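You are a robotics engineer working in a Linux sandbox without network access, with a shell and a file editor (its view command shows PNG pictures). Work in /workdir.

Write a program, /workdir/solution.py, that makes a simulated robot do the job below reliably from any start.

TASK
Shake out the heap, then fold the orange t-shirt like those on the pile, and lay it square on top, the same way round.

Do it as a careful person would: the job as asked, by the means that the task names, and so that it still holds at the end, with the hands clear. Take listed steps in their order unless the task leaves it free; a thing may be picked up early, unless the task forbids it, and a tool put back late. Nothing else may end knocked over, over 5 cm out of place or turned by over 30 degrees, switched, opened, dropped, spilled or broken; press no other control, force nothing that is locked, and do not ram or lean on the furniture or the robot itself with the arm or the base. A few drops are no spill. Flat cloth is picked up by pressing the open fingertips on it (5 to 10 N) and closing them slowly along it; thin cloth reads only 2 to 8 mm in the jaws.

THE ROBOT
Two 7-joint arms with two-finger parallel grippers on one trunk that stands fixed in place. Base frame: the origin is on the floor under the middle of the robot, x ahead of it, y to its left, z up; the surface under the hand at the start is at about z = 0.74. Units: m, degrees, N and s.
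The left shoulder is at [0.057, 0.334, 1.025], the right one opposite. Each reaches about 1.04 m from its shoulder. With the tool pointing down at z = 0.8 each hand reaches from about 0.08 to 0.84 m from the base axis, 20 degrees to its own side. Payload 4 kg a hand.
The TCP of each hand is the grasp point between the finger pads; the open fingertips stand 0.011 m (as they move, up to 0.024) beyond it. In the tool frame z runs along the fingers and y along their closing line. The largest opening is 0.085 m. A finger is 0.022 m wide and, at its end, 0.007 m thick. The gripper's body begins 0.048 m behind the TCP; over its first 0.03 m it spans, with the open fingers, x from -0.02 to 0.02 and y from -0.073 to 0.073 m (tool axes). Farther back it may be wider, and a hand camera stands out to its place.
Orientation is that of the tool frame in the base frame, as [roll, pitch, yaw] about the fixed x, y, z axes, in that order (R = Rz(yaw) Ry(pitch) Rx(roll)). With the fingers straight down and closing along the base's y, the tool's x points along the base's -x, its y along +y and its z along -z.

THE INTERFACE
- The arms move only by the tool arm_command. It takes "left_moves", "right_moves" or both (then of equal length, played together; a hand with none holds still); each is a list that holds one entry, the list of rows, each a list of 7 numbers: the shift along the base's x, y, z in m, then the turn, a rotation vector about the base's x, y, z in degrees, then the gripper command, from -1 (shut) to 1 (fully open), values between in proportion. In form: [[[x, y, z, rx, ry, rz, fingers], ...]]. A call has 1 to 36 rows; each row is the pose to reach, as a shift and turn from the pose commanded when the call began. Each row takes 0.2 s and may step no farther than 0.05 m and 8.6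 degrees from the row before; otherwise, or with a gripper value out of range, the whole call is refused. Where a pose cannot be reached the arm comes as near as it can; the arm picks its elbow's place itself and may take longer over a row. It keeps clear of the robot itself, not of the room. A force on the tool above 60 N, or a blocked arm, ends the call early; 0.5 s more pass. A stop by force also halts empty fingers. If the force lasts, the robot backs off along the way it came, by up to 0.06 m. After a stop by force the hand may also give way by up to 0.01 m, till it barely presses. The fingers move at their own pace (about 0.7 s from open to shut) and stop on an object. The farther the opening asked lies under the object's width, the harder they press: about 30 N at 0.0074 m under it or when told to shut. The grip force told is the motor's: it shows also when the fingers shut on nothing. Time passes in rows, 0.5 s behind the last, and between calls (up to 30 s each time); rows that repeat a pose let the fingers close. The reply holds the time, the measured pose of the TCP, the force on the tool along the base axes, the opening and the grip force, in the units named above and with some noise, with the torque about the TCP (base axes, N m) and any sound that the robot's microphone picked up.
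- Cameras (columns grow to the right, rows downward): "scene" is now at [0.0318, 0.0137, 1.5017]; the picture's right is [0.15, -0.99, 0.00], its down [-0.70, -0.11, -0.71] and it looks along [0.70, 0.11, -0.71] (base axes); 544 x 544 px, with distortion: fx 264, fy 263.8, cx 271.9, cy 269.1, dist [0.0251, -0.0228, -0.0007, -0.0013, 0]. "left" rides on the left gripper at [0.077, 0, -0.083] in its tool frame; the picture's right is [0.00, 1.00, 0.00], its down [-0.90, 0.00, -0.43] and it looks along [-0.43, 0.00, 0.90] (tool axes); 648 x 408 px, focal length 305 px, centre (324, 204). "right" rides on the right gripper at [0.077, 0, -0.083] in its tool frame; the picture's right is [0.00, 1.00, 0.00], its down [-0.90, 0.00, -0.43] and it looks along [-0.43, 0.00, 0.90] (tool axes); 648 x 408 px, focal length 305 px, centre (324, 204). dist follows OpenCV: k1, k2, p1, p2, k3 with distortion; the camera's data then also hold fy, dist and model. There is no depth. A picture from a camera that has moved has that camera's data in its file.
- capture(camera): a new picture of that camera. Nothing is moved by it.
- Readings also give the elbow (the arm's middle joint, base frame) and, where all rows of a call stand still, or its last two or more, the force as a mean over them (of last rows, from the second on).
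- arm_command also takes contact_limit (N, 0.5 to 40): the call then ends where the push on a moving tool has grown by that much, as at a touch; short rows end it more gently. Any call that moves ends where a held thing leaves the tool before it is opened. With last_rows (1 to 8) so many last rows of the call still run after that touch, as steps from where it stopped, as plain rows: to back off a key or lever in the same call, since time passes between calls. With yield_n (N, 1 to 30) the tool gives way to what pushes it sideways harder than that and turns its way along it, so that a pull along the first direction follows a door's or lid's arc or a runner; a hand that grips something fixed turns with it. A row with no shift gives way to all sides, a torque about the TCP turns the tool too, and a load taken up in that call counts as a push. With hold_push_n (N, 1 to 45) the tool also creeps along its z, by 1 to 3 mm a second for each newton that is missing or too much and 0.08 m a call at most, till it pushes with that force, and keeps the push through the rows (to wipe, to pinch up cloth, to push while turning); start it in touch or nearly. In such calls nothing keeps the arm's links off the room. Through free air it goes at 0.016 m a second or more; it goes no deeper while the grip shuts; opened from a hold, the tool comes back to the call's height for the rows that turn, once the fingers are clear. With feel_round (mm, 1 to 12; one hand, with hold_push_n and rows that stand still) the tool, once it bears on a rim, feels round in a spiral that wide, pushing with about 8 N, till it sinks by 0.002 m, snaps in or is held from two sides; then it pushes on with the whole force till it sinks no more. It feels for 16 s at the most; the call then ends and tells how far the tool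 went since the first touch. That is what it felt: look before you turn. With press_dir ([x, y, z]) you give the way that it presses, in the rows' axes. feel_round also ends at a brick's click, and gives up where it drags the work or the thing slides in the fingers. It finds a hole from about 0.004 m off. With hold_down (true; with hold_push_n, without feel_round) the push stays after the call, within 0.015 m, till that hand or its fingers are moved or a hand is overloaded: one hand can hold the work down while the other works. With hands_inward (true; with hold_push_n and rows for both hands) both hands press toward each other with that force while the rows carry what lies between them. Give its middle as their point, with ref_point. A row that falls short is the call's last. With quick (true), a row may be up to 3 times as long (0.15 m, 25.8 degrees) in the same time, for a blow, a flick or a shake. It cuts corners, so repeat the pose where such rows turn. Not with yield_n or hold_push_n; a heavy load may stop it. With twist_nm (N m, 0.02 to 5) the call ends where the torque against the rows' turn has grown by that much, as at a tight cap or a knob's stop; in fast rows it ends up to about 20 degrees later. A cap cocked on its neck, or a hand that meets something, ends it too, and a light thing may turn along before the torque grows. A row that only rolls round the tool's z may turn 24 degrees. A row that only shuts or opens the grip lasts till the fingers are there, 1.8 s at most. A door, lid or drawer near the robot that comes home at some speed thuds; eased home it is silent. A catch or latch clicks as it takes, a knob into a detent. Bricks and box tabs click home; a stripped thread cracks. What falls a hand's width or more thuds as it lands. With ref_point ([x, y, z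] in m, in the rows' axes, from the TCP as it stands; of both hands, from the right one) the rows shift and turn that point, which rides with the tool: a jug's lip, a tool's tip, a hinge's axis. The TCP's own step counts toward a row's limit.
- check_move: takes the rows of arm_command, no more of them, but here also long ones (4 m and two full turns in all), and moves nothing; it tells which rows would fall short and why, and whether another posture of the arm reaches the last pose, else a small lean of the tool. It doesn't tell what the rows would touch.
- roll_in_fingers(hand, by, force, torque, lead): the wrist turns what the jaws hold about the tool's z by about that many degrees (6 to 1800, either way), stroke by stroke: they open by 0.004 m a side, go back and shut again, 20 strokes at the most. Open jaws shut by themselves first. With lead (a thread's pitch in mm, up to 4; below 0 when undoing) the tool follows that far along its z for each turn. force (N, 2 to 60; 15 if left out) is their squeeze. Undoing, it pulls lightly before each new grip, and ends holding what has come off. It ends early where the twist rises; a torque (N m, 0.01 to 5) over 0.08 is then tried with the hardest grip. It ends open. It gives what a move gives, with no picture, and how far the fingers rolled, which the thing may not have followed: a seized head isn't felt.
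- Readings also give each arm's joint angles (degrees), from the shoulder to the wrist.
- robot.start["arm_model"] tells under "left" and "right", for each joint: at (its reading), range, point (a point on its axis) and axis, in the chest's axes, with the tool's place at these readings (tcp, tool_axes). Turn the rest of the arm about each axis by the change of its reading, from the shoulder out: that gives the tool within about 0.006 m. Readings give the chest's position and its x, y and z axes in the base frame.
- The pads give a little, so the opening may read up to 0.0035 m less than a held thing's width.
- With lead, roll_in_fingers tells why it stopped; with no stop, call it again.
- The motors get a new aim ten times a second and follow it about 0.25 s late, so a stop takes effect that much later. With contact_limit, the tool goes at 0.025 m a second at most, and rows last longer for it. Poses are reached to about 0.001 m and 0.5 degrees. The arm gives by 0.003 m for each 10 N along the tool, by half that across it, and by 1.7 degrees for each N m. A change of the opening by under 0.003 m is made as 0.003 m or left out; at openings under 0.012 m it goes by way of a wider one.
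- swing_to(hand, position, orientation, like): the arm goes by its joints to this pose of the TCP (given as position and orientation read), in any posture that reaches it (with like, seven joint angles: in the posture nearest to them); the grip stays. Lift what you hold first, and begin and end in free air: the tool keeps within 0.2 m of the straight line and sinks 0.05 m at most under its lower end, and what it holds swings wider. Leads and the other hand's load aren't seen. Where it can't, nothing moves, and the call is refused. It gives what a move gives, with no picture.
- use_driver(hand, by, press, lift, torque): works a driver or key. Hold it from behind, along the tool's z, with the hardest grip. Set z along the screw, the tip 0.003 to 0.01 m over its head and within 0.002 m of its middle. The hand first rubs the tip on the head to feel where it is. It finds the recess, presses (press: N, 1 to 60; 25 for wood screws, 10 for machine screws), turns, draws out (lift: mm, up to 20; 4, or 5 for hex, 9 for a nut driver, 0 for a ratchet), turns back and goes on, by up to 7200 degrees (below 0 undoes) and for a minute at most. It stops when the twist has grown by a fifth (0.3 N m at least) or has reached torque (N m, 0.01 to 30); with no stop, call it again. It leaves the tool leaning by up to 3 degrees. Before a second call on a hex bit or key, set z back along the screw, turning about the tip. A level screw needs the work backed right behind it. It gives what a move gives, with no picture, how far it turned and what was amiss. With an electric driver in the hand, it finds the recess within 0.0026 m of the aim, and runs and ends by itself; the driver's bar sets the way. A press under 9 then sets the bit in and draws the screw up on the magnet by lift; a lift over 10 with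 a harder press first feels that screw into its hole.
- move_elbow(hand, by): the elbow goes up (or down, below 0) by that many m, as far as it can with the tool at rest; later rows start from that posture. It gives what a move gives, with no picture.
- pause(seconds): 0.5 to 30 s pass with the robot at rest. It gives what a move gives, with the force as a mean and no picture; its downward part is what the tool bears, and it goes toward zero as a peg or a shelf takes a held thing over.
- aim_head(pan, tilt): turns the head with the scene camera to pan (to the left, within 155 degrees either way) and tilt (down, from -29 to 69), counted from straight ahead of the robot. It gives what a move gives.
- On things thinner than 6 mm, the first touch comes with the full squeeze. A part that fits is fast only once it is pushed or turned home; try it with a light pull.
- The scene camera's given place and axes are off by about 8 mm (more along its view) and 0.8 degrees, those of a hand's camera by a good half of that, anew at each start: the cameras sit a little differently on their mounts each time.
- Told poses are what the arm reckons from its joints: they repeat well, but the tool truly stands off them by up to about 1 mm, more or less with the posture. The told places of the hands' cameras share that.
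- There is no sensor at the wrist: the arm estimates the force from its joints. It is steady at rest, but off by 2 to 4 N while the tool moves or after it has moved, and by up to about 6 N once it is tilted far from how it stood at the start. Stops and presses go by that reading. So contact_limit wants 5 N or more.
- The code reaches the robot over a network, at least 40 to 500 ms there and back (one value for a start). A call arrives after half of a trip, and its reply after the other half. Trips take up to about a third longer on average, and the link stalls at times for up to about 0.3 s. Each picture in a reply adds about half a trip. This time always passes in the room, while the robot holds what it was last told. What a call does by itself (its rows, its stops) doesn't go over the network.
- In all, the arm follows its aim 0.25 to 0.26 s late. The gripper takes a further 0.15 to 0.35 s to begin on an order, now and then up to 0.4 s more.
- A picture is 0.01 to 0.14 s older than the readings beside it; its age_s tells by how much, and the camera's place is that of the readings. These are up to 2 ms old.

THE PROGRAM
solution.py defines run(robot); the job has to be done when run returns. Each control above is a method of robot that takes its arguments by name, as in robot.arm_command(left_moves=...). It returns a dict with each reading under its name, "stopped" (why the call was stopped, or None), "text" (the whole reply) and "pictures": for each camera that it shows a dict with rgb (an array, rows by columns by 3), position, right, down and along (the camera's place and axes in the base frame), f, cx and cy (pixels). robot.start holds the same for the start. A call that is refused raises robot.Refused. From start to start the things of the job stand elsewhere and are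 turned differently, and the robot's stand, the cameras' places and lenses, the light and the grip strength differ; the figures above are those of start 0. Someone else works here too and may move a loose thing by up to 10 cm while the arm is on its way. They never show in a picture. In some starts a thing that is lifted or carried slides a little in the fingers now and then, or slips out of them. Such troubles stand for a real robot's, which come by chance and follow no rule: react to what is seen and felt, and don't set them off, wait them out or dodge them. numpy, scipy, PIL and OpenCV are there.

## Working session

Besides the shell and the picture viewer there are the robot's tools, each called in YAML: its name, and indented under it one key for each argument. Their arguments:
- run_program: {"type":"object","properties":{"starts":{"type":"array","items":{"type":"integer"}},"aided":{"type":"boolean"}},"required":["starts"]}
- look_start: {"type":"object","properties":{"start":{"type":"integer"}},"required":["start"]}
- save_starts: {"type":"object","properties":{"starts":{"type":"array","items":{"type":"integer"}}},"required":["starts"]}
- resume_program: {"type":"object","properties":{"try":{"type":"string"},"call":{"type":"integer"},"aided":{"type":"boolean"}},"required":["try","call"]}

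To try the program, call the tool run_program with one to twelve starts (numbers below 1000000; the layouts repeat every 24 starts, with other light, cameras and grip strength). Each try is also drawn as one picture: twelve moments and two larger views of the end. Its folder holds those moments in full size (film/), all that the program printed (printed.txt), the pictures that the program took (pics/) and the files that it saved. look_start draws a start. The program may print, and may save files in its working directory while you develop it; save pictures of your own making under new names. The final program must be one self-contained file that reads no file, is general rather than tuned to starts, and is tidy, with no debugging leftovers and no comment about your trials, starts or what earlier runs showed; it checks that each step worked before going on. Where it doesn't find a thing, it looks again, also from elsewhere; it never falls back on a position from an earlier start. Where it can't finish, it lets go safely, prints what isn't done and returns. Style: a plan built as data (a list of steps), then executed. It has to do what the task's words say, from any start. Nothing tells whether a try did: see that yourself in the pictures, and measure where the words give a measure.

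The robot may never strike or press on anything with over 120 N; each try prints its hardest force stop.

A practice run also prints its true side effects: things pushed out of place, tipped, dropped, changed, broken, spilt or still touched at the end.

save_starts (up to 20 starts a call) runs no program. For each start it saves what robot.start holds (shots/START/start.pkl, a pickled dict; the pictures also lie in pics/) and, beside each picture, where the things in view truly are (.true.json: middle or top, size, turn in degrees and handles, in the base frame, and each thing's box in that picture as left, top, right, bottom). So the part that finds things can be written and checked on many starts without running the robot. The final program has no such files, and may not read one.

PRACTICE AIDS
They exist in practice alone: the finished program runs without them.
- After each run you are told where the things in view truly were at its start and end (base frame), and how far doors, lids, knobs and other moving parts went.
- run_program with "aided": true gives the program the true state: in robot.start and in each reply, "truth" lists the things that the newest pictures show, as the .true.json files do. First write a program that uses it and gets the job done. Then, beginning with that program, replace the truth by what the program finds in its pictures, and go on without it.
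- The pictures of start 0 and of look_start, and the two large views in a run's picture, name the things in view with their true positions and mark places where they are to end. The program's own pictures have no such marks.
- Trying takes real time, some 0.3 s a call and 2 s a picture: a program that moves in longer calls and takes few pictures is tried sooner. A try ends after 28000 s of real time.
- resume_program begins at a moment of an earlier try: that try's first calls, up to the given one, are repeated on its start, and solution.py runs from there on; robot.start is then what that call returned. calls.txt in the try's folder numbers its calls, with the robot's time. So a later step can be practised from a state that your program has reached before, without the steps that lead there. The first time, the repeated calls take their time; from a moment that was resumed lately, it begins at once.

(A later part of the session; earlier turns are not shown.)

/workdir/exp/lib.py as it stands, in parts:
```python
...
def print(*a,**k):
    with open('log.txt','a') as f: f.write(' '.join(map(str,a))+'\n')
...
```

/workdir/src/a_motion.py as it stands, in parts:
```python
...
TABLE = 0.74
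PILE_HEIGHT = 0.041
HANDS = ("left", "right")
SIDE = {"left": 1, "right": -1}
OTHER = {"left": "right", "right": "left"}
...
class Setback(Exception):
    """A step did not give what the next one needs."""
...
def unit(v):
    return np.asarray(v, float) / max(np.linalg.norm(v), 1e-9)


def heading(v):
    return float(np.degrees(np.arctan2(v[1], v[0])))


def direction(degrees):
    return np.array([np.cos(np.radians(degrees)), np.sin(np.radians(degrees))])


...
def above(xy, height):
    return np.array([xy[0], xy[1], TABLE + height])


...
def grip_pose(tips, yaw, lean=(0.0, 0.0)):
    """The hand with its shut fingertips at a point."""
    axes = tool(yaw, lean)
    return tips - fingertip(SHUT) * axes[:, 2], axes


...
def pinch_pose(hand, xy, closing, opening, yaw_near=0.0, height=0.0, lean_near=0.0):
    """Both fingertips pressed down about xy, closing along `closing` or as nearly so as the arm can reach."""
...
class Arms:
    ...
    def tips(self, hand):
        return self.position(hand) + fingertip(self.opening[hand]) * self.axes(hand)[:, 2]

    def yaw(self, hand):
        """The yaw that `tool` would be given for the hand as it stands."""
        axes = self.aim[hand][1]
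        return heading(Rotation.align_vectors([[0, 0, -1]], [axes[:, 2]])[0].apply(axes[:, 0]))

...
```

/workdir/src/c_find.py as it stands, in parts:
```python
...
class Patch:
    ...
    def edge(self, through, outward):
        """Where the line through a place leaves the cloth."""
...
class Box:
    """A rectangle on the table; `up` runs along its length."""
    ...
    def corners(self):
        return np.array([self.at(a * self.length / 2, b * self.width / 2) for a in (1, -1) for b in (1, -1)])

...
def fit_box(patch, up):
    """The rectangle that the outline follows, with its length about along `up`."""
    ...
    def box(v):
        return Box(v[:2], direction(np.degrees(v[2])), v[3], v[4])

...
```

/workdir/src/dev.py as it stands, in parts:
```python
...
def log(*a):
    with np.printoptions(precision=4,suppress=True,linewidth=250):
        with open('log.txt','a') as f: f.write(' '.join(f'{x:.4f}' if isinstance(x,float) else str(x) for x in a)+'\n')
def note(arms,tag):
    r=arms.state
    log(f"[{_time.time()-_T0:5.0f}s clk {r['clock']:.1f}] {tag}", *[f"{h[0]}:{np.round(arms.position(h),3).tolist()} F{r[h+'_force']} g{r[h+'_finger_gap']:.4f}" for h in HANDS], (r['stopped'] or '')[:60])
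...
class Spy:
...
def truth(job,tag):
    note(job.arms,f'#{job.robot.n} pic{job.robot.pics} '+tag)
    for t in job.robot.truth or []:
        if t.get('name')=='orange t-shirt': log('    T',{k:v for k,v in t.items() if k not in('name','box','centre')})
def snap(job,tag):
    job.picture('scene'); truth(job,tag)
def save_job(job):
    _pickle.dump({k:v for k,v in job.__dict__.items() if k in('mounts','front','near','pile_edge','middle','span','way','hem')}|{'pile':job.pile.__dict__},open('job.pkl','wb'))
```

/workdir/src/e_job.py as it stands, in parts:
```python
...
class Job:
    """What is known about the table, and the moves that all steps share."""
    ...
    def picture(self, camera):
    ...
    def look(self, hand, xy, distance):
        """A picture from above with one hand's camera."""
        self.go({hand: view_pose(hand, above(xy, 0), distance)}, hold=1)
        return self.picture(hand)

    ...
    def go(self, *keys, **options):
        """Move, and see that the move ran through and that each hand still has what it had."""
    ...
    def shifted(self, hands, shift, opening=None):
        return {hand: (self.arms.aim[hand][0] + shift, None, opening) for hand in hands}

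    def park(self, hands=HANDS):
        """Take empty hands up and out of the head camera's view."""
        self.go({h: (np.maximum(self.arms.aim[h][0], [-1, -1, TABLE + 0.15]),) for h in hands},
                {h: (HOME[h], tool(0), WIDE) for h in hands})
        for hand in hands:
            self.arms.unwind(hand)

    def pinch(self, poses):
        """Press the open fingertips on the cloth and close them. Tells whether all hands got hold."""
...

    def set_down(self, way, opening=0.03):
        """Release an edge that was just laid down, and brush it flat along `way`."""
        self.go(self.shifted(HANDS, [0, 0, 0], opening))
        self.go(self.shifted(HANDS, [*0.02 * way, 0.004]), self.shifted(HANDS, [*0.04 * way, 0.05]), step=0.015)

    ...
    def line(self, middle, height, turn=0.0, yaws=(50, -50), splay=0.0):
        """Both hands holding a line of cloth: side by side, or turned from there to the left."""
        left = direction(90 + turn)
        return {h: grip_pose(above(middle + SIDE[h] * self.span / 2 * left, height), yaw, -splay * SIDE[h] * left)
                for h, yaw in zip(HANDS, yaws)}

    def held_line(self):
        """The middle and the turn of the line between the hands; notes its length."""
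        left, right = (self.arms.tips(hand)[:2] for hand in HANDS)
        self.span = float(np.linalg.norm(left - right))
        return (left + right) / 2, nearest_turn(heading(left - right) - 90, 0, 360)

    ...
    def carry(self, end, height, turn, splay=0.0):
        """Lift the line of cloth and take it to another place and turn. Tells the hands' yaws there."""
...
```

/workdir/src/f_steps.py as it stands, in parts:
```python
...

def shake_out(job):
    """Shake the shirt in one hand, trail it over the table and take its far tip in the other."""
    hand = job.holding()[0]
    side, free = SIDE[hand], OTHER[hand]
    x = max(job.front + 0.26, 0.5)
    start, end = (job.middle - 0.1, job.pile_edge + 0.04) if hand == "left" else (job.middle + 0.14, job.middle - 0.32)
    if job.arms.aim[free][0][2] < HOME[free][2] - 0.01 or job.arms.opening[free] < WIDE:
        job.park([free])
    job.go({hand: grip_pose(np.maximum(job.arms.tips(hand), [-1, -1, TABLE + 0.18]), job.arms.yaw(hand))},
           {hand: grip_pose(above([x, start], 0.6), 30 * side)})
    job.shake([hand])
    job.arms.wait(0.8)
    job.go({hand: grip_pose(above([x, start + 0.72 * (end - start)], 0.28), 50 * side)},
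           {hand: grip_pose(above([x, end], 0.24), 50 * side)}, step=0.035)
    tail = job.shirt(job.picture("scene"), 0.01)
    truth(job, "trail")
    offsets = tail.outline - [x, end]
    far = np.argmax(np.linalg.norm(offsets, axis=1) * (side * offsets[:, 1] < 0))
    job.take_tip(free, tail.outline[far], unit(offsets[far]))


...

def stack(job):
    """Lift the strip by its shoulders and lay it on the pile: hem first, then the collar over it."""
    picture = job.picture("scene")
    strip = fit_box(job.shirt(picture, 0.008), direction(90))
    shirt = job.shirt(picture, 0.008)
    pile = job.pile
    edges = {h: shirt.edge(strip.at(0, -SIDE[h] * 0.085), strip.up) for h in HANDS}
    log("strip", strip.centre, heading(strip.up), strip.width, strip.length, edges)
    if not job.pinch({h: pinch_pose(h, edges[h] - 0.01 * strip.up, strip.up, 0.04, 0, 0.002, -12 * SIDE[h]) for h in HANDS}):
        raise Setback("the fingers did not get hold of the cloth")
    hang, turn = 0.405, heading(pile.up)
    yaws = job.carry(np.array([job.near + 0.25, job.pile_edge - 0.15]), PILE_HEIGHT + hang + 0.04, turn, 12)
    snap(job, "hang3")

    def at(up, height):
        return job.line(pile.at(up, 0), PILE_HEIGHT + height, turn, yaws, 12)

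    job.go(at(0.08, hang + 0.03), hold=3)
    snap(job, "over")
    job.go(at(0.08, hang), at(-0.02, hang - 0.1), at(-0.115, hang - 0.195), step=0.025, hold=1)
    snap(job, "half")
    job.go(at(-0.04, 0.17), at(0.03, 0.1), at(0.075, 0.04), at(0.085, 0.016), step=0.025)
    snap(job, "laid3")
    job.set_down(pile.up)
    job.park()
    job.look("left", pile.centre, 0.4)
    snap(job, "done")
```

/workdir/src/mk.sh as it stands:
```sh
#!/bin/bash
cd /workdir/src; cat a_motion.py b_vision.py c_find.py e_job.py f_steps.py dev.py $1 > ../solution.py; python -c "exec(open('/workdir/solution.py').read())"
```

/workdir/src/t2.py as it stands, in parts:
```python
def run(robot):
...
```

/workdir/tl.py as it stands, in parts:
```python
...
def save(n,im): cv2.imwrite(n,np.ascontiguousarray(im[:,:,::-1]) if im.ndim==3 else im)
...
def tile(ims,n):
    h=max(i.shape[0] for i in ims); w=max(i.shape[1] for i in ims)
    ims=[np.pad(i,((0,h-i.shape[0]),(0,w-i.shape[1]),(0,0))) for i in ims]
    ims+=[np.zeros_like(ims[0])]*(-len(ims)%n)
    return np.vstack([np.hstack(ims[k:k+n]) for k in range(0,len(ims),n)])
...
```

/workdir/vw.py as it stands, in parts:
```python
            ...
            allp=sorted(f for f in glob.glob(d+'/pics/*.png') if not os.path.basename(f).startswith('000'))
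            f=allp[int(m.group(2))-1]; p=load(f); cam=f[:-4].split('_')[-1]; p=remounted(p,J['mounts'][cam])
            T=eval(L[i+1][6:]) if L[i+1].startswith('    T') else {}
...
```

View /workdir/view/a.png

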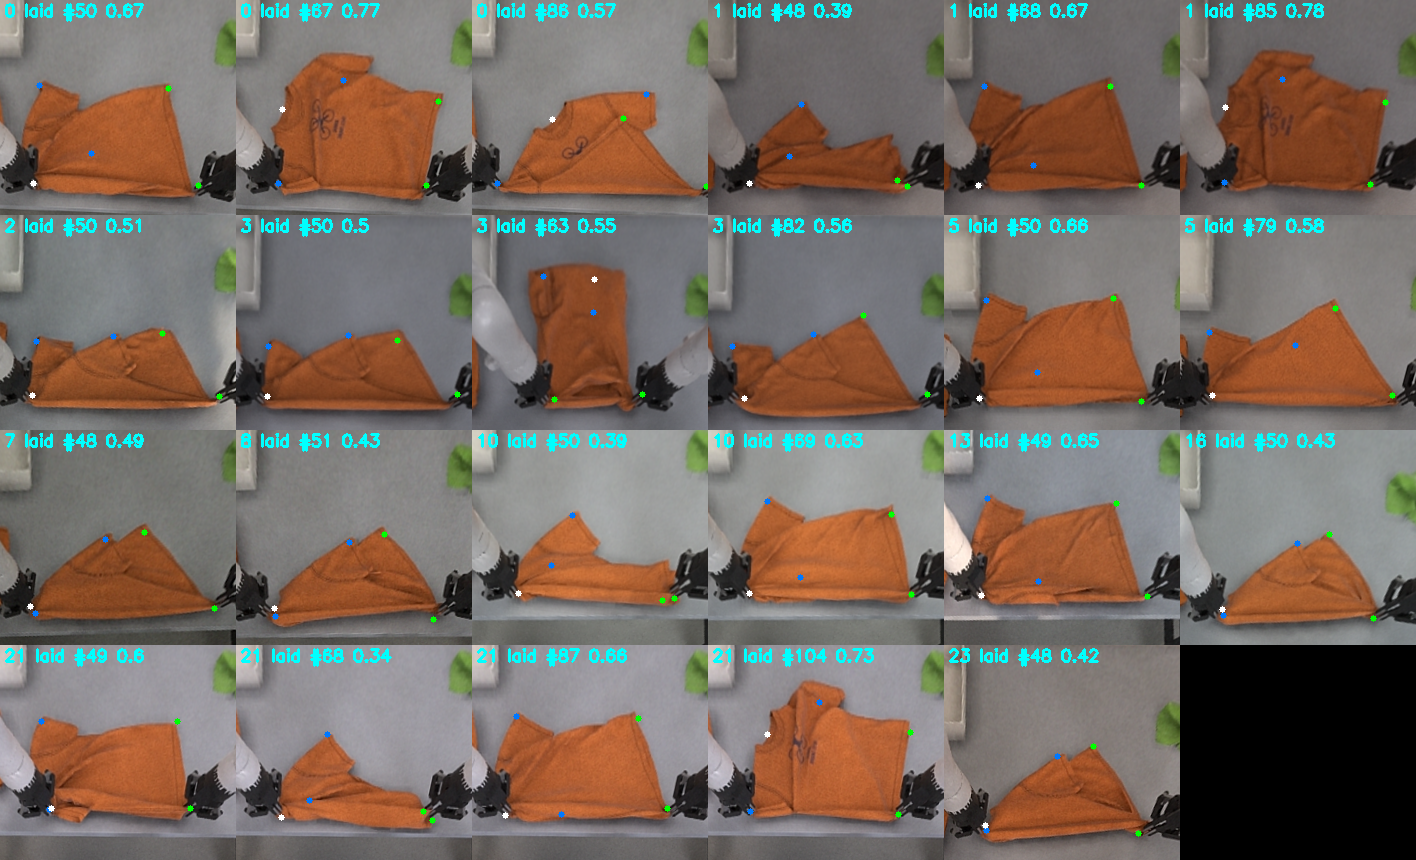

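```bash
cd /workdir/src; python - <<'E'
s=open('f_steps.py').read()
a=s.index('def stack(job)')
s=s[:a]+'''def take_end(job, shirt, box, inside, height):
    """Pinch the end of the folded shirt that `box.up` points to, near its two corners."""
    far = "left" if box.up[1] * job.flip > 0 else "right"
    edges = {h: shirt.edge(box.at(0, (0.082 if h == far else -0.082) * np.sign(box.left[0])), box.up) for h in HANDS}
    log("end", box.centre, heading(box.up), box.width, box.length, edges)
    if not job.pinch({h: pinch_pose(h, edges[h] - inside * box.up, box.up, 0.04, 0, height, -12 if h == far else 12) for h in HANDS}):
        raise Setback("the fingers did not get hold of the cloth")


def fold_in_half(job):
    shirt = job.shirt(job.picture("scene"), 0.008)
    strip = fit_box(shirt, direction(-90))
    job.flip = 1
    take_end(job, shirt, strip, 0.008, 0.001)
    snap(job, "pinched3")
    start, turn = job.held_line()
    yaws = [job.arms.yaw(h) for h in HANDS]
    collar = np.mean([shirt.edge(strip.at(0, s * 0.082), -strip.up) for s in (1, -1)], axis=0)
    end = collar + 0.035 * strip.up
    reach = np.linalg.norm(end - start) / 2
    job.go(*[job.line(start + (end - start) * (1 - np.cos(a)) / 2, 0.02 * a / np.pi + 0.7 * reach * np.sin(a), turn, yaws, 12)
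             for a in np.linspace(0, np.pi, 11)[1:]], step=0.03)
    snap(job, "laid3")
    job.set_down(-strip.up)
    job.park()
    snap(job, "fold3")
    job.look("right", strip.at(-0.1, 0), 0.35); truth(job, "close3"); job.park(["right"])


def stack(job):
    shirt = job.shirt(job.picture("scene"), 0.012)
    packet = fit_box(shirt, direction(90))
    pile = job.pile
    take_end(job, shirt, packet, 0.012, 0.003)
    snap(job, "pinched4")
    hang, turn = 0.2, heading(pile.up)
    yaws = job.carry(np.array([job.near + 0.15, job.pile_edge - 0.1]), PILE_HEIGHT + hang + 0.05, turn, 12)
    snap(job, "hang4")

    def at(up, height):
        return job.line(pile.at(up, 0), PILE_HEIGHT + height, turn, yaws, 12)

    job.go(at(-0.125, hang + 0.03), hold=3)
    snap(job, "over")
    job.go(at(-0.115, hang), at(-0.02, 0.125), at(0.055, 0.05), at(0.08, 0.018), step=0.025)
    snap(job, "laid4")
    job.set_down(pile.up)
    job.park()
    job.look("left", pile.centre, 0.35); truth(job, "close4"); job.park(["left"])
    snap(job, "done")
'''
open('f_steps.py','w').write(s)
E
cat >> dev.py <<'E'
def restore(robot,d):
    job=Job(Spy(robot)); J=_pickle.loads(d); p=J.pop('pile'); job.__dict__.update(J); job.pile=Box(p['centre'],p['up'],p['width'],p['length']); save_job(job); return job
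def play(job,steps):
    try:
        for s in steps: note(job.arms,f'== #{job.robot.n} '+s.__name__); s(job); save_job(job)
    except Setback as e: note(job.arms,'SETBACK '+str(e))
    except Exception: log(_tb.format_exc())
    note(job.arms,f'end #{job.robot.n}')
E
cat > res.sh <<'E'
#!/bin/bash
# res.sh run "python statements using job"
cd /workdir/src; python - "$1" "$2" <<'P'
import sys
d=open(f'/workdir/runs/{sys.argv[1]}/job.pkl','rb').read()
open('t9.py','w').write(f'def run(robot):\n    job=restore(robot,{d!r})\n    {sys.argv[2]}\n')
P
./mk.sh t9.py
E
chmod +x res.sh; ./res.sh 011_start8 "play(job,[fold_in_half,stack])"; sed -n 89,92p ../runs/011_start8/calls.txt
```

```text
89 178.6 s arm_command
90 182.2 s arm_command
91 182.2 s capture
92 182.4 s capture
```

resume_program:
  try: "011_start8"
  call: 91
  aided: true

```text
start 8: the program ran to its end; ended at 236 s after 30 calls; force stops 0; side effects: none; picture: runs/012_start8/film.png
truly, at the start (base frame, m): orange t-shirt middle [0.513, 0.078, 0.772], its own corners (two of the hem, then the upper outer ends) [[0.539, 0.022, 0.742], [0.518, 0.094, 0.741], [0.561, 0.179, 0.747], [0.588, 0.088, 0.753]], the middle of its top edge [0.565, 0.188, 0.744], 19% lying open; folded orange t-shirt middle [0.523, 0.379, 0.771], turned -76.0 degrees; folded orange t-shirt middle [0.534, 0.392, 0.75], turned -78.0 degrees
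truly, at the end (base frame, m): orange t-shirt middle [0.466, 0.375, 0.8], its own corners (two of the hem, then the upper outer ends) [[0.586, 0.462, 0.794], [0.624, 0.327, 0.79], [0.326, 0.339, 0.741], [0.45, 0.365, 0.794]], the middle of its top edge [0.538, 0.46, 0.812], 27% lying open; folded orange t-shirt middle [0.523, 0.379, 0.771], turned -76.0 degrees; folded orange t-shirt middle [0.534, 0.392, 0.75], turned -78.0 degrees; blue case middle [0.445, -0.565, 0.755], turned -90.0 degrees; spare battery middle [0.6, -0.621, 0.769], turned -78.0 degrees; green towel middle [0.726, -0.448, 0.758], its own corners [[0.632, -0.433, 0.741], [0.651, -0.511, 0.741], [0.822, -0.43, 0.741], [0.708, -0.307, 0.744]], 31% lying open; smoke stopper middle [0.685, -0.617, 0.763], turned -86.0 degrees; propeller tool middle [0.6, -0.693, 0.765], turned -102.0 degrees; action camera middle [0.685, -0.687, 0.761], turned -94.0 degrees; white basket middle [0.82, 0.37, 0.77], turned -90.0 degrees
truly, parts that move: light switch rocker turns from -7 (shut) to 7 (open) degrees: 7 at the start, 7 to 7 on the way, 7 at the end
```

```bash
cd /workdir; python vw.py '012_start8' pinched3,laid3,fold3,close3,pinched4,hang4:r,over:r,laid4:r,close4:p,done:p 5 0.0021; grep "^end\|closed\|down" runs/012_start8/log.txt | cut -c1-200
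```

```text
end [ 0.436  -0.0368] -91.7961 0.2158 0.4479 {'left': array([ 0.3473, -0.25  ]), 'right': array([ 0.5102, -0.288 ])}
[ 1090s clk 187.5] down l:[0.348, -0.243, 0.768] F[-0.6, 1.3, 6.4] g0.0408 r:[0.51, -0.279, 0.767] F[-2.8, -2.5, 8.0] g0.0408 
[ 1101s clk 188.8] closed l:[0.349, -0.243, 0.77] F[0.1, 1.0, 5.8] g0.0033 r:[0.511, -0.278, 0.769] F[-1.4, 0.1, 7.2] g0.0024 
end [0.4416 0.0679] 85.4423 0.2253 0.2202 {'left': array([0.5326, 0.1776]), 'right': array([0.3687, 0.185 ])}
[ 1187s clk 213.1] down l:[0.532, 0.165, 0.769] F[-0.6, -0.9, 6.7] g0.0405 r:[0.368, 0.173, 0.769] F[-1.4, -2.6, 7.7] g0.0405 
[ 1199s clk 214.4] closed l:[0.533, 0.166, 0.77] F[0.8, -0.3, 6.5] g0.0024 r:[0.368, 0.173, 0.771] F[-0.9, -3.6, 8.1] g0.0039 
```

View /workdir/view/a.png

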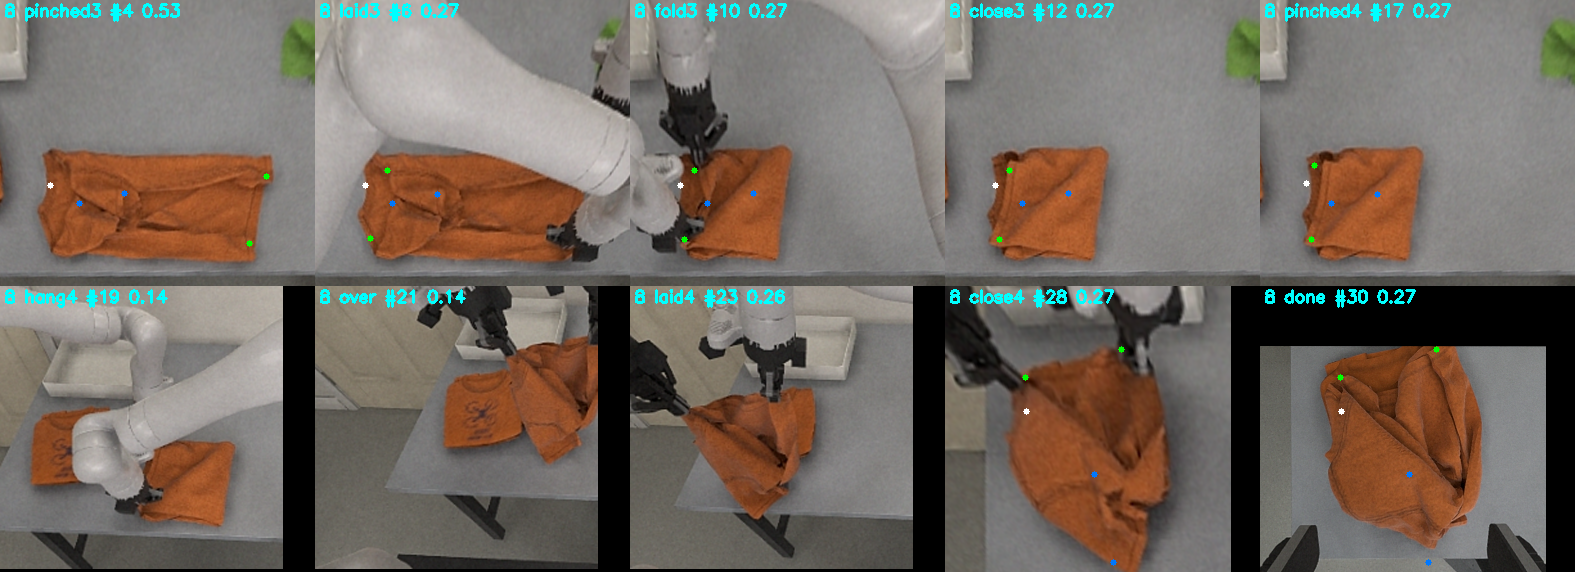

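```bash
cd /workdir; ls runs/012_start8/pics | grep png | tr '\n' ' '; ls runs/012_start8/film; python - <<'E'
from tl import *
import glob
f=sorted(glob.glob('runs/012_start8/pics/*_right.png')); a=cv2.imread(f[-1])[:,:,::-1]
fl=sorted(glob.glob('runs/012_start8/film/*.png'))
ims=[a[:330,130:520]]+[cv2.resize(cv2.imread(x)[:,:,::-1],None,fx=0.6,fy=0.6) for x in fl[6:9]]
print([i.shape for i in ims])
save('view/a.png',tile([cv2.resize(ims[0],None,fx=1.5,fy=1.5)]+ims[1:],4))
E
```

```text
117_scene.png 118_scene.png 121_scene.png 123_scene.png 127_scene.png 129_right.png 131_scene.png 134_scene.png 136_scene.png 138_scene.png 140_scene.png 145_left.png 147_scene.png 00_0s.png
01_23s.png
02_50s.png
03_66s.png
04_86s.png
05_110s.png
06_131s.png
07_170s.png
08_182s.png
09_202s.png
10_221s.png
11_236s.png
[(330, 390, 3), (240, 384, 3), (240, 384, 3), (240, 384, 3)]
```

```bash
cd /workdir; python - <<'E'
s=open('vw.py').read()
s=s.replace("f=allp[int(m.group(2))-1];","f=allp[int(m.group(2))-1+(not glob.glob(d+'/pics/000*'))];")
open('vw.py','w').write(s)
from tl import *
a=cv2.imread('runs/012_start8/pics/129_right.png')[:,:,::-1][20:290,170:470]
b=cv2.imread('runs/012_start8/pics/136_scene.png')[:,:,::-1][190:370,60:290]
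c=cv2.imread('runs/012_start8/pics/138_scene.png')[:,:,::-1][190:370,0:230]
save('view/a.png',tile([cv2.resize(a,None,fx=1.7,fy=1.7,interpolation=cv2.INTER_CUBIC)]+[cv2.resize(i,None,fx=2.3,fy=2.3,interpolation=cv2.INTER_CUBIC) for i in(b,c)],3))
E
```

```text
(no output)
```

View /workdir/view/a.png

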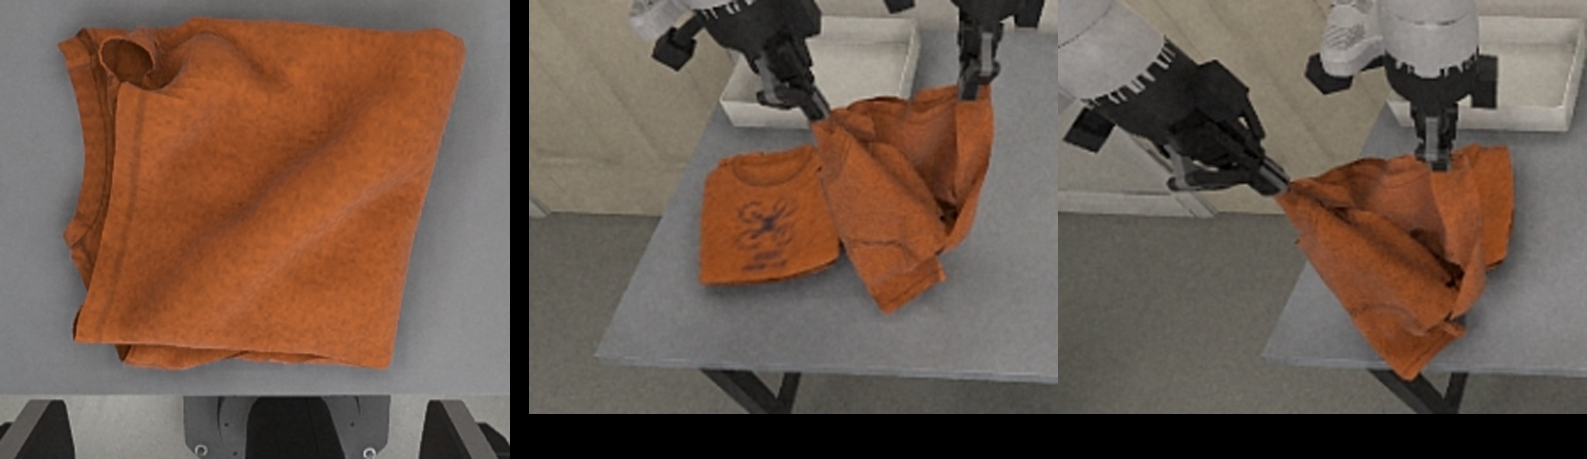

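```bash
cd /workdir/src; grep -o "fold[23].*\|top_z': [0-9.]*" ../runs/012_start8/log.txt | cut -c1-20 | tr '\n' ' '; python - <<'E'
s=open('e_job.py').read()
a=s.index('    def set_down'); b=s.index('    def shake')
s=s[:a]+'''    def set_down(self, way, rim=0.028):
        """Release an edge that was just laid down, and brush the rim that was in the jaws flat along `way`."""
        self.go(self.shifted(HANDS, [0, 0, 0], 0.024))
        self.go(self.shifted(HANDS, [*(rim + 0.008) * way, 0]), self.shifted(HANDS, [*(rim + 0.03) * way, 0.04]), step=0.015)

    def turn_over(self, fold, out, height, splay=0.0):
        """Carry the held edge over the fold line, which runs through `fold` square to `out`."""
        starts = {h: self.arms.tips(h) for h in HANDS}
        left = unit(starts["left"] - starts["right"])[:2]
        keys = [{} for _ in range(9)]
        for hand, start in starts.items():
            flap, yaw = (start[:2] - fold) @ out, self.arms.yaw(hand)
            for key, part in zip(keys, np.linspace(0, 1, 10)[1:]):
                rise = (start[2] - TABLE) * (1 - part) + height * part + 0.65 * flap * np.sin(np.pi * part)
                key[hand] = grip_pose(above(start[:2] - flap * (1 - np.cos(np.pi * part)) * out, rise), yaw,
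                                      -splay * SIDE[hand] * left)
        self.go(*keys, step=0.03)

'''+s[b:]
open('e_job.py','w').write(s)
s=open('f_steps.py').read()
a=s.index('def take_end(job')
s=s[:a]+'''def fold_in_half(job):
    shirt = job.shirt(job.picture("scene"), 0.008)
    strip = fit_box(shirt, direction(90))
    lines = {h: strip.at(0, -0.082 * SIDE[h]) for h in HANDS}
    hem = {h: shirt.edge(strip.at(0, 0.082 * SIDE[h]), -strip.up) for h in HANDS}
    collar = {h: shirt.edge(lines[h], strip.up) for h in HANDS}
    log("end", strip.centre, heading(strip.up), strip.width, strip.length, hem, collar)
    if not job.pinch({h: pinch_pose(h, hem[h] + 0.006 * strip.up, strip.up, 0.036, 0, 0.001, 12 * SIDE[h]) for h in HANDS}):
        raise Setback("the fingers did not get hold of the cloth")
    start, turn = job.held_line()
    end = np.mean(list(collar.values()), axis=0) - (0.024 + 0.02) * strip.up
    job.turn_over((start + end) / 2, -strip.up, 0.018, 12)
    job.rims = {h: (collar[h], job.arms.tips(OTHER[h])[:2] + 0.024 * strip.up) for h in HANDS}
    job.up = strip.up
    job.set_down(strip.up, 0.024)
    job.park()
    snap(job, "fold3")
    job.look("right", strip.at(0.1, 0), 0.35); truth(job, "close3"); job.park(["right"])


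def stack(job):
    pile, up, poses = job.pile, job.up, {}
    for h, (collar, hem) in job.rims.items():
        gap = (hem - collar) @ up
        outer, inner = max(gap, 0) + 0.007, min(gap, 0) - 0.028
        log("rim", h, gap, outer - inner)
        poses[h] = pinch_pose(h, collar + (outer + inner) / 2 * up, up, outer - inner, 0, 0.002, -12 * SIDE[h])
    if not job.pinch(poses):
        raise Setback("the fingers did not get hold of the cloth")
    hang, turn = 0.19, heading(pile.up)
    yaws = job.carry(np.array([job.near + 0.15, job.pile_edge - 0.1]), PILE_HEIGHT + hang + 0.05, turn, 12)
    snap(job, "hang4")

    def at(up, height):
        return job.line(pile.at(up, 0), PILE_HEIGHT + height, turn, yaws, 12)

    job.go(at(-0.135, hang + 0.03), hold=3)
    snap(job, "over")
    job.go(at(-0.125, hang), at(-0.03, 0.12), at(0.04, 0.05), at(0.065, 0.018), step=0.025)
    snap(job, "laid4")
    job.set_down(pile.up, 0.045)
    job.park()
    job.look("left", pile.centre, 0.35); truth(job, "close4"); job.park(["left"])
    snap(job, "done")
'''
open('f_steps.py','w').write(s)
E
./res.sh 011_start8 "play(job,[fold_in_half,stack])"
```

```text
top_z': 0.775 top_z': 0.797 fold3 l:[0.501, 0.45 top_z': 0.792 top_z': 0.792 top_z': 0.793 top_z': 1.05 top_z': 1.03 top_z': 0.84 top_z': 0.841 top_z': 0.841 
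```

resume_program:
  try: "011_start8"
  call: 91
  aided: true

```text
start 8: the program ran to its end; ended at 237 s after 26 calls; force stops 0; side effects: none; picture: runs/013_start8/film.png
truly, at the start (base frame, m): orange t-shirt middle [0.513, 0.078, 0.772], its own corners (two of the hem, then the upper outer ends) [[0.539, 0.022, 0.742], [0.518, 0.094, 0.741], [0.561, 0.179, 0.747], [0.588, 0.088, 0.753]], the middle of its top edge [0.565, 0.188, 0.744], 19% lying open; folded orange t-shirt middle [0.523, 0.379, 0.771], turned -76.0 degrees; folded orange t-shirt middle [0.534, 0.392, 0.75], turned -78.0 degrees
truly, at the end (base frame, m): orange t-shirt middle [0.486, 0.353, 0.791], its own corners (two of the hem, then the upper outer ends) [[0.573, 0.468, 0.797], [0.607, 0.318, 0.785], [0.55, 0.386, 0.8], [0.429, 0.357, 0.79]], the middle of its top edge [0.572, 0.433, 0.801], 27% lying open; folded orange t-shirt middle [0.528, 0.381, 0.771], turned -75.0 degrees; folded orange t-shirt middle [0.536, 0.393, 0.75], turned -78.0 degrees; blue case middle [0.445, -0.565, 0.755], turned -90.0 degrees; spare battery middle [0.6, -0.621, 0.769], turned -78.0 degrees; green towel middle [0.726, -0.448, 0.758], its own corners [[0.632, -0.433, 0.741], [0.651, -0.511, 0.741], [0.822, -0.43, 0.741], [0.708, -0.307, 0.744]], 31% lying open; smoke stopper middle [0.685, -0.617, 0.763], turned -86.0 degrees; propeller tool middle [0.6, -0.693, 0.765], turned -102.0 degrees; action camera middle [0.685, -0.687, 0.761], turned -94.0 degrees; white basket middle [0.82, 0.37, 0.77], turned -90.0 degrees
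```

```bash
cd /workdir; python vw.py '013_start8' close3,hang4:r,over:r,laid4:r,close4:p 5 0.0019; grep "^end\|closed\|down\|rim\|SETB\|Error" runs/013_start8/log.txt | cut -c1-200; grep -o "top_z': [0-9.]*" runs/013_start8/log.txt | tr '\n' ' '
```

```text
end [ 0.436  -0.0368] 88.1954 0.2158 0.4481 {'left': array([ 0.3472, -0.25  ]), 'right': array([ 0.5101, -0.288 ])} {'left': array([0.525 , 0.1865]), 'right': array([0.3607, 0.1795])}
[   15s clk 187.5] down l:[0.348, -0.245, 0.768] F[-0.2, 1.0, 6.4] g0.0363 r:[0.511, -0.281, 0.767] F[-2.2, -2.5, 7.4] g0.0369 
[   25s clk 188.8] closed l:[0.349, -0.244, 0.77] F[0.9, 1.1, 5.6] g0.0024 r:[0.511, -0.28, 0.769] F[-0.7, -0.5, 7.4] g0.0021 
rim left -0.0109 0.0459
rim right -0.0298 0.0648
[  126s clk 213.5] down l:[0.525, 0.169, 0.769] F[0.0, -1.5, 7.9] g0.0471 r:[0.361, 0.156, 0.765] F[-2.3, -3.4, 9.5] g0.0660 
[  147s clk 215.2] closed l:[0.526, 0.169, 0.771] F[0.5, -2.0, 9.5] g0.0033 r:[0.361, 0.158, 0.772] F[0.1, -0.4, 14.7] g0.0063 
top_z': 0.787 top_z': 0.787 top_z': 1.042 top_z': 1.022 top_z': 0.83 top_z': 0.817 top_z': 0.817 
```

View /workdir/view/a.png

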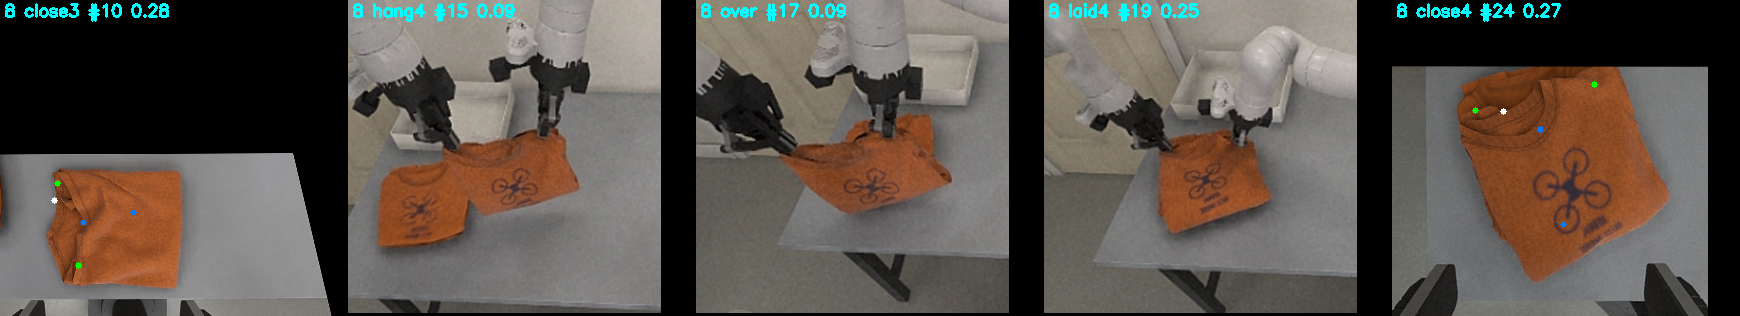

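```bash
cd /workdir; ls; ls src; wc -l src/*.py; cat src/a_motion.py
```

```text
exp
kin.py
layouts.pkl
mock.py
mrun.py
pics
runs
shots
solution.py
src
start0
tl.py
view
vw.py
a_motion.py
b_vision.py
c_find.py
d_pattern.py
dev.py
e_job.py
f_steps.py
mk.sh
res.sh
t1.py
t2.py
t3.py
t9.py
  218 src/a_motion.py
  108 src/b_vision.py
  119 src/c_find.py
   76 src/d_pattern.py
   37 src/dev.py
  166 src/e_job.py
  225 src/f_steps.py
   14 src/t1.py
   10 src/t2.py
    5 src/t3.py
    3 src/t9.py
  981 total
"""Shake out the heap, fold the orange t-shirt and lay it on the pile."""
import cv2
import numpy as np
from scipy.optimize import least_squares
from scipy.spatial.distance import cdist
from scipy.spatial.transform import Rotation

TABLE = 0.74
PILE_HEIGHT = 0.041
HANDS = ("left", "right")
SIDE = {"left": 1, "right": -1}
OTHER = {"left": "right", "right": "left"}
SHOULDER = {h: np.array([0.057, 0.334 * SIDE[h], 1.025]) for h in HANDS}
WRIST_BACK, WRIST_NEAREST, WRIST_FARTHEST = 0.31, 0.27, 0.705
CAMERA_MOUNT = np.array([0.077, 0.0, -0.083])
CLEAR_VIEW = np.array([-0.23, 0.0, 0.973])
WIDE, SHUT = 0.085, 0.0
HOME = {h: np.array([0.5, 0.45 * SIDE[h], 1.03]) for h in HANDS}
HOME_JOINTS = np.array([-52, 34, -63, 82, 30, 82, -11])

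SHIRT_WIDTH, SHIRT_LENGTH = 0.36, 0.445
FOLDED_WIDTH, FOLDED_LENGTH = 0.212, 0.244


class Setback(Exception):
    """A step did not give what the next one needs."""


# ---------------------------------------------------------------- geometry

def unit(v):
    return np.asarray(v, float) / max(np.linalg.norm(v), 1e-9)


def heading(v):
    return float(np.degrees(np.arctan2(v[1], v[0])))


def direction(degrees):
    return np.array([np.cos(np.radians(degrees)), np.sin(np.radians(degrees))])


def across(v):
    """The plane vector v, turned a quarter to the left."""
    return np.array([-v[1], v[0]])


def above(xy, height):
    return np.array([xy[0], xy[1], TABLE + height])


def nearest_turn(angle, wanted, period=180.0):
    return wanted + (angle - wanted + period / 2) % period - period / 2


def tilt(lean):
    return Rotation.from_rotvec([lean[1], -lean[0], 0], degrees=True).as_matrix()


def tool(yaw, lean=(0.0, 0.0)):
    """Fingers down with the hand camera on the side `yaw`; the tips then lean out by `lean` (x, y degrees)."""
    return tilt(lean) @ Rotation.from_euler("z", yaw, degrees=True).as_matrix() @ np.diag([1.0, -1.0, -1.0])


def in_reach(hand, point, axes, margin=0.0):
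    """Whether the wrist is within the arm's range and not bent too far."""
    arm = point - WRIST_BACK * axes[:, 2] - SHOULDER[hand]
    length, bend = np.linalg.norm(arm), np.degrees(np.arccos(unit(arm) @ axes[:, 2]))
    return WRIST_NEAREST - margin < length < WRIST_FARTHEST + margin and bend < 120 + 115 * (WRIST_FARTHEST + margin - length)


def outwards(hand, point):
    """The way to lean the fingers so that the wrist comes into the arm's range."""
    offset = point[:2] - SHOULDER[hand][:2]
    return unit(offset) * (1 if np.linalg.norm(offset) > 0.38 or point[2] > TABLE + 0.25 else -1)


def reachable(hand, point, axes, opening):
    """The pose, leaning about its fingertips as much more as the arm needs to get there."""
    tips = point + fingertip(opening) * axes[:, 2]
    for more in range(91):
        leaning = tilt(more * outwards(hand, tips)) @ axes
        point = tips - fingertip(opening) * leaning[:, 2]
        if in_reach(hand, point, leaning):
            break
    return point, leaning, opening


def grip_pose(tips, yaw, lean=(0.0, 0.0)):
    """The hand with its shut fingertips at a point."""
    axes = tool(yaw, lean)
    return tips - fingertip(SHUT) * axes[:, 2], axes


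def view_pose(hand, target, distance, yaw=0.0, lean=13.0):
    """The open hand placed so that its camera sees the target clear of the fingers."""
    for more in range(0, 61, 2):
        axes = tool(yaw, lean * direction(yaw) + more * outwards(hand, target))
        point = target - axes @ (distance * CLEAR_VIEW + CAMERA_MOUNT)
        if in_reach(hand, point, axes):
            break
    return point, axes, WIDE


def pinch_pose(hand, xy, closing, opening, yaw_near=0.0, height=0.0, lean_near=0.0):
    """Both fingertips pressed down about xy, closing along `closing` or as nearly so as the arm can reach."""
    wanted = nearest_turn(heading(closing) + 90, yaw_near)
    choices = sorted(((turn, lean) for turn in range(-90, 91, 5) for lean in range(-24, 37, 2)),
                     key=lambda c: 2 * abs(c[0]) + abs(c[1] - lean_near))
    for turn, lean in choices:
        way = direction(wanted + turn)
        axes = tool(wanted + turn, lean * way)
        tips = above(xy + way * np.clip(lean, -15, 15) * 0.0004, height + 0.011 * np.sin(np.radians(abs(lean))))
        point = tips - fingertip(opening) * axes[:, 2]
        if in_reach(hand, point, axes):
            return point, axes, opening
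    raise Setback("the cloth lies out of reach")


def fingertip(opening):
    """How far the fingertips stand beyond the TCP."""
    return 0.011 + 0.0135 * (1 - (opening / WIDE) ** 2)


# ------------------------------------------------------------------ motion

class Arms:
    """Moves the hands through absolute poses: (position, axes, opening), None to keep."""

    def __init__(self, robot):
        self.robot = robot
        self.state = robot.start
        self.aim = {}
        self.opening = {h: self.gap(h) if self.gap(h) > 0.012 else SHUT for h in HANDS}
        self.resync()

    def position(self, hand):
        return np.array(self.state[hand + "_position"])

    def axes(self, hand):
        return Rotation.from_euler("xyz", self.state[hand + "_orientation"], degrees=True).as_matrix()

    def tips(self, hand):
        return self.position(hand) + fingertip(self.opening[hand]) * self.axes(hand)[:, 2]

    def yaw(self, hand):
        """The yaw that `tool` would be given for the hand as it stands."""
        axes = self.aim[hand][1]
        return heading(Rotation.align_vectors([[0, 0, -1]], [axes[:, 2]])[0].apply(axes[:, 0]))

    def force(self, hand):
        return np.array(self.state[hand + "_force"])

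    def gap(self, hand):
        return self.state[hand + "_finger_gap"]

    def holds(self, hand):
        return self.opening[hand] == SHUT and self.gap(hand) > 0.0006

    def resync(self, hands=HANDS):
        for hand in hands:
            self.aim[hand] = (self.position(hand), self.axes(hand))

    def wait(self, seconds):
        self.state = self.robot.pause(seconds=seconds)

    def unwind(self, hand):
        """Swing an empty hand home, if its arm has drifted toward the limits of its joints."""
        if np.abs(self.state[hand + "_joint angles"] - HOME_JOINTS).max() > 45:
            self.state = self.robot.swing_to(hand=hand, position=HOME[hand].tolist(), orientation=[180, 0, 0],
                                             like=HOME_JOINTS.tolist())
            self.resync([hand])

    def move(self, *keys, step=0.045, hold=0, **options):
        """Pass through the keys, each {hand: pose} and maybe its own "step". Tells why it stopped."""
        hands = [h for h in HANDS if any(h in key for key in keys)]
        tracks = {h: [(*self.aim[h], self.opening[h])] for h in hands}
        for key in keys:
            legs, rows = {}, 1
            for hand in hands:
                start = tracks[hand][-1]
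                given = (*key.get(hand, ()), None, None, None)
                end = [old if new is None else new for old, new in zip(start, given)]
                if not in_reach(hand, *end[:2], margin=0.004):
                    end = reachable(hand, *end)
                turn = Rotation.from_matrix(end[1] @ start[1].T).as_rotvec()
                need = max(np.linalg.norm(end[0] - start[0]) / key.get("step", step),
                           np.degrees(np.linalg.norm(turn)) / 8.0)
                rows = max(rows, int(np.ceil(need - 1e-6)))
                legs[hand] = start, end, turn
            for hand, (start, end, turn) in legs.items():
                for part in np.arange(1, rows + 1) / rows:
                    tracks[hand].append((start[0] + part * (end[0] - start[0]),
                                         Rotation.from_rotvec(part * turn).as_matrix() @ start[1], end[2]))
        tracks = {h: track[1:] + track[-1:] * hold for h, track in tracks.items()}
        for first in range(0, len(tracks[hands[0]]), 36):
            stopped = self._play({h: track[first:first + 36] for h, track in tracks.items()}, options)
            if stopped:
                return stopped
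        return None

    def _play(self, tracks, options):
        moves = {}
        for hand, track in tracks.items():
            origin, axes = self.aim[hand]
            moves[hand + "_moves"] = [[
                [*(p - origin).tolist(), *Rotation.from_matrix(r @ axes.T).as_rotvec(degrees=True).tolist(),
                 float(np.clip(2 * opening / WIDE - 1, -1, 1))] for p, r, opening in track]]
        self.state = self.robot.arm_command(**moves, **options)
        stopped = self.state["stopped"]
        for hand, track in tracks.items():
            self.aim[hand], self.opening[hand] = track[-1][:2], track[-1][2]
            lag = np.linalg.norm(self.position(hand) - self.aim[hand][0]) - 0.001 * np.linalg.norm(self.force(hand))
            if lag > 0.02 and not stopped:
                stopped = f"the {hand} hand fell short"
            if stopped or lag > 0.004:
                self.resync([hand])
        return stopped
```

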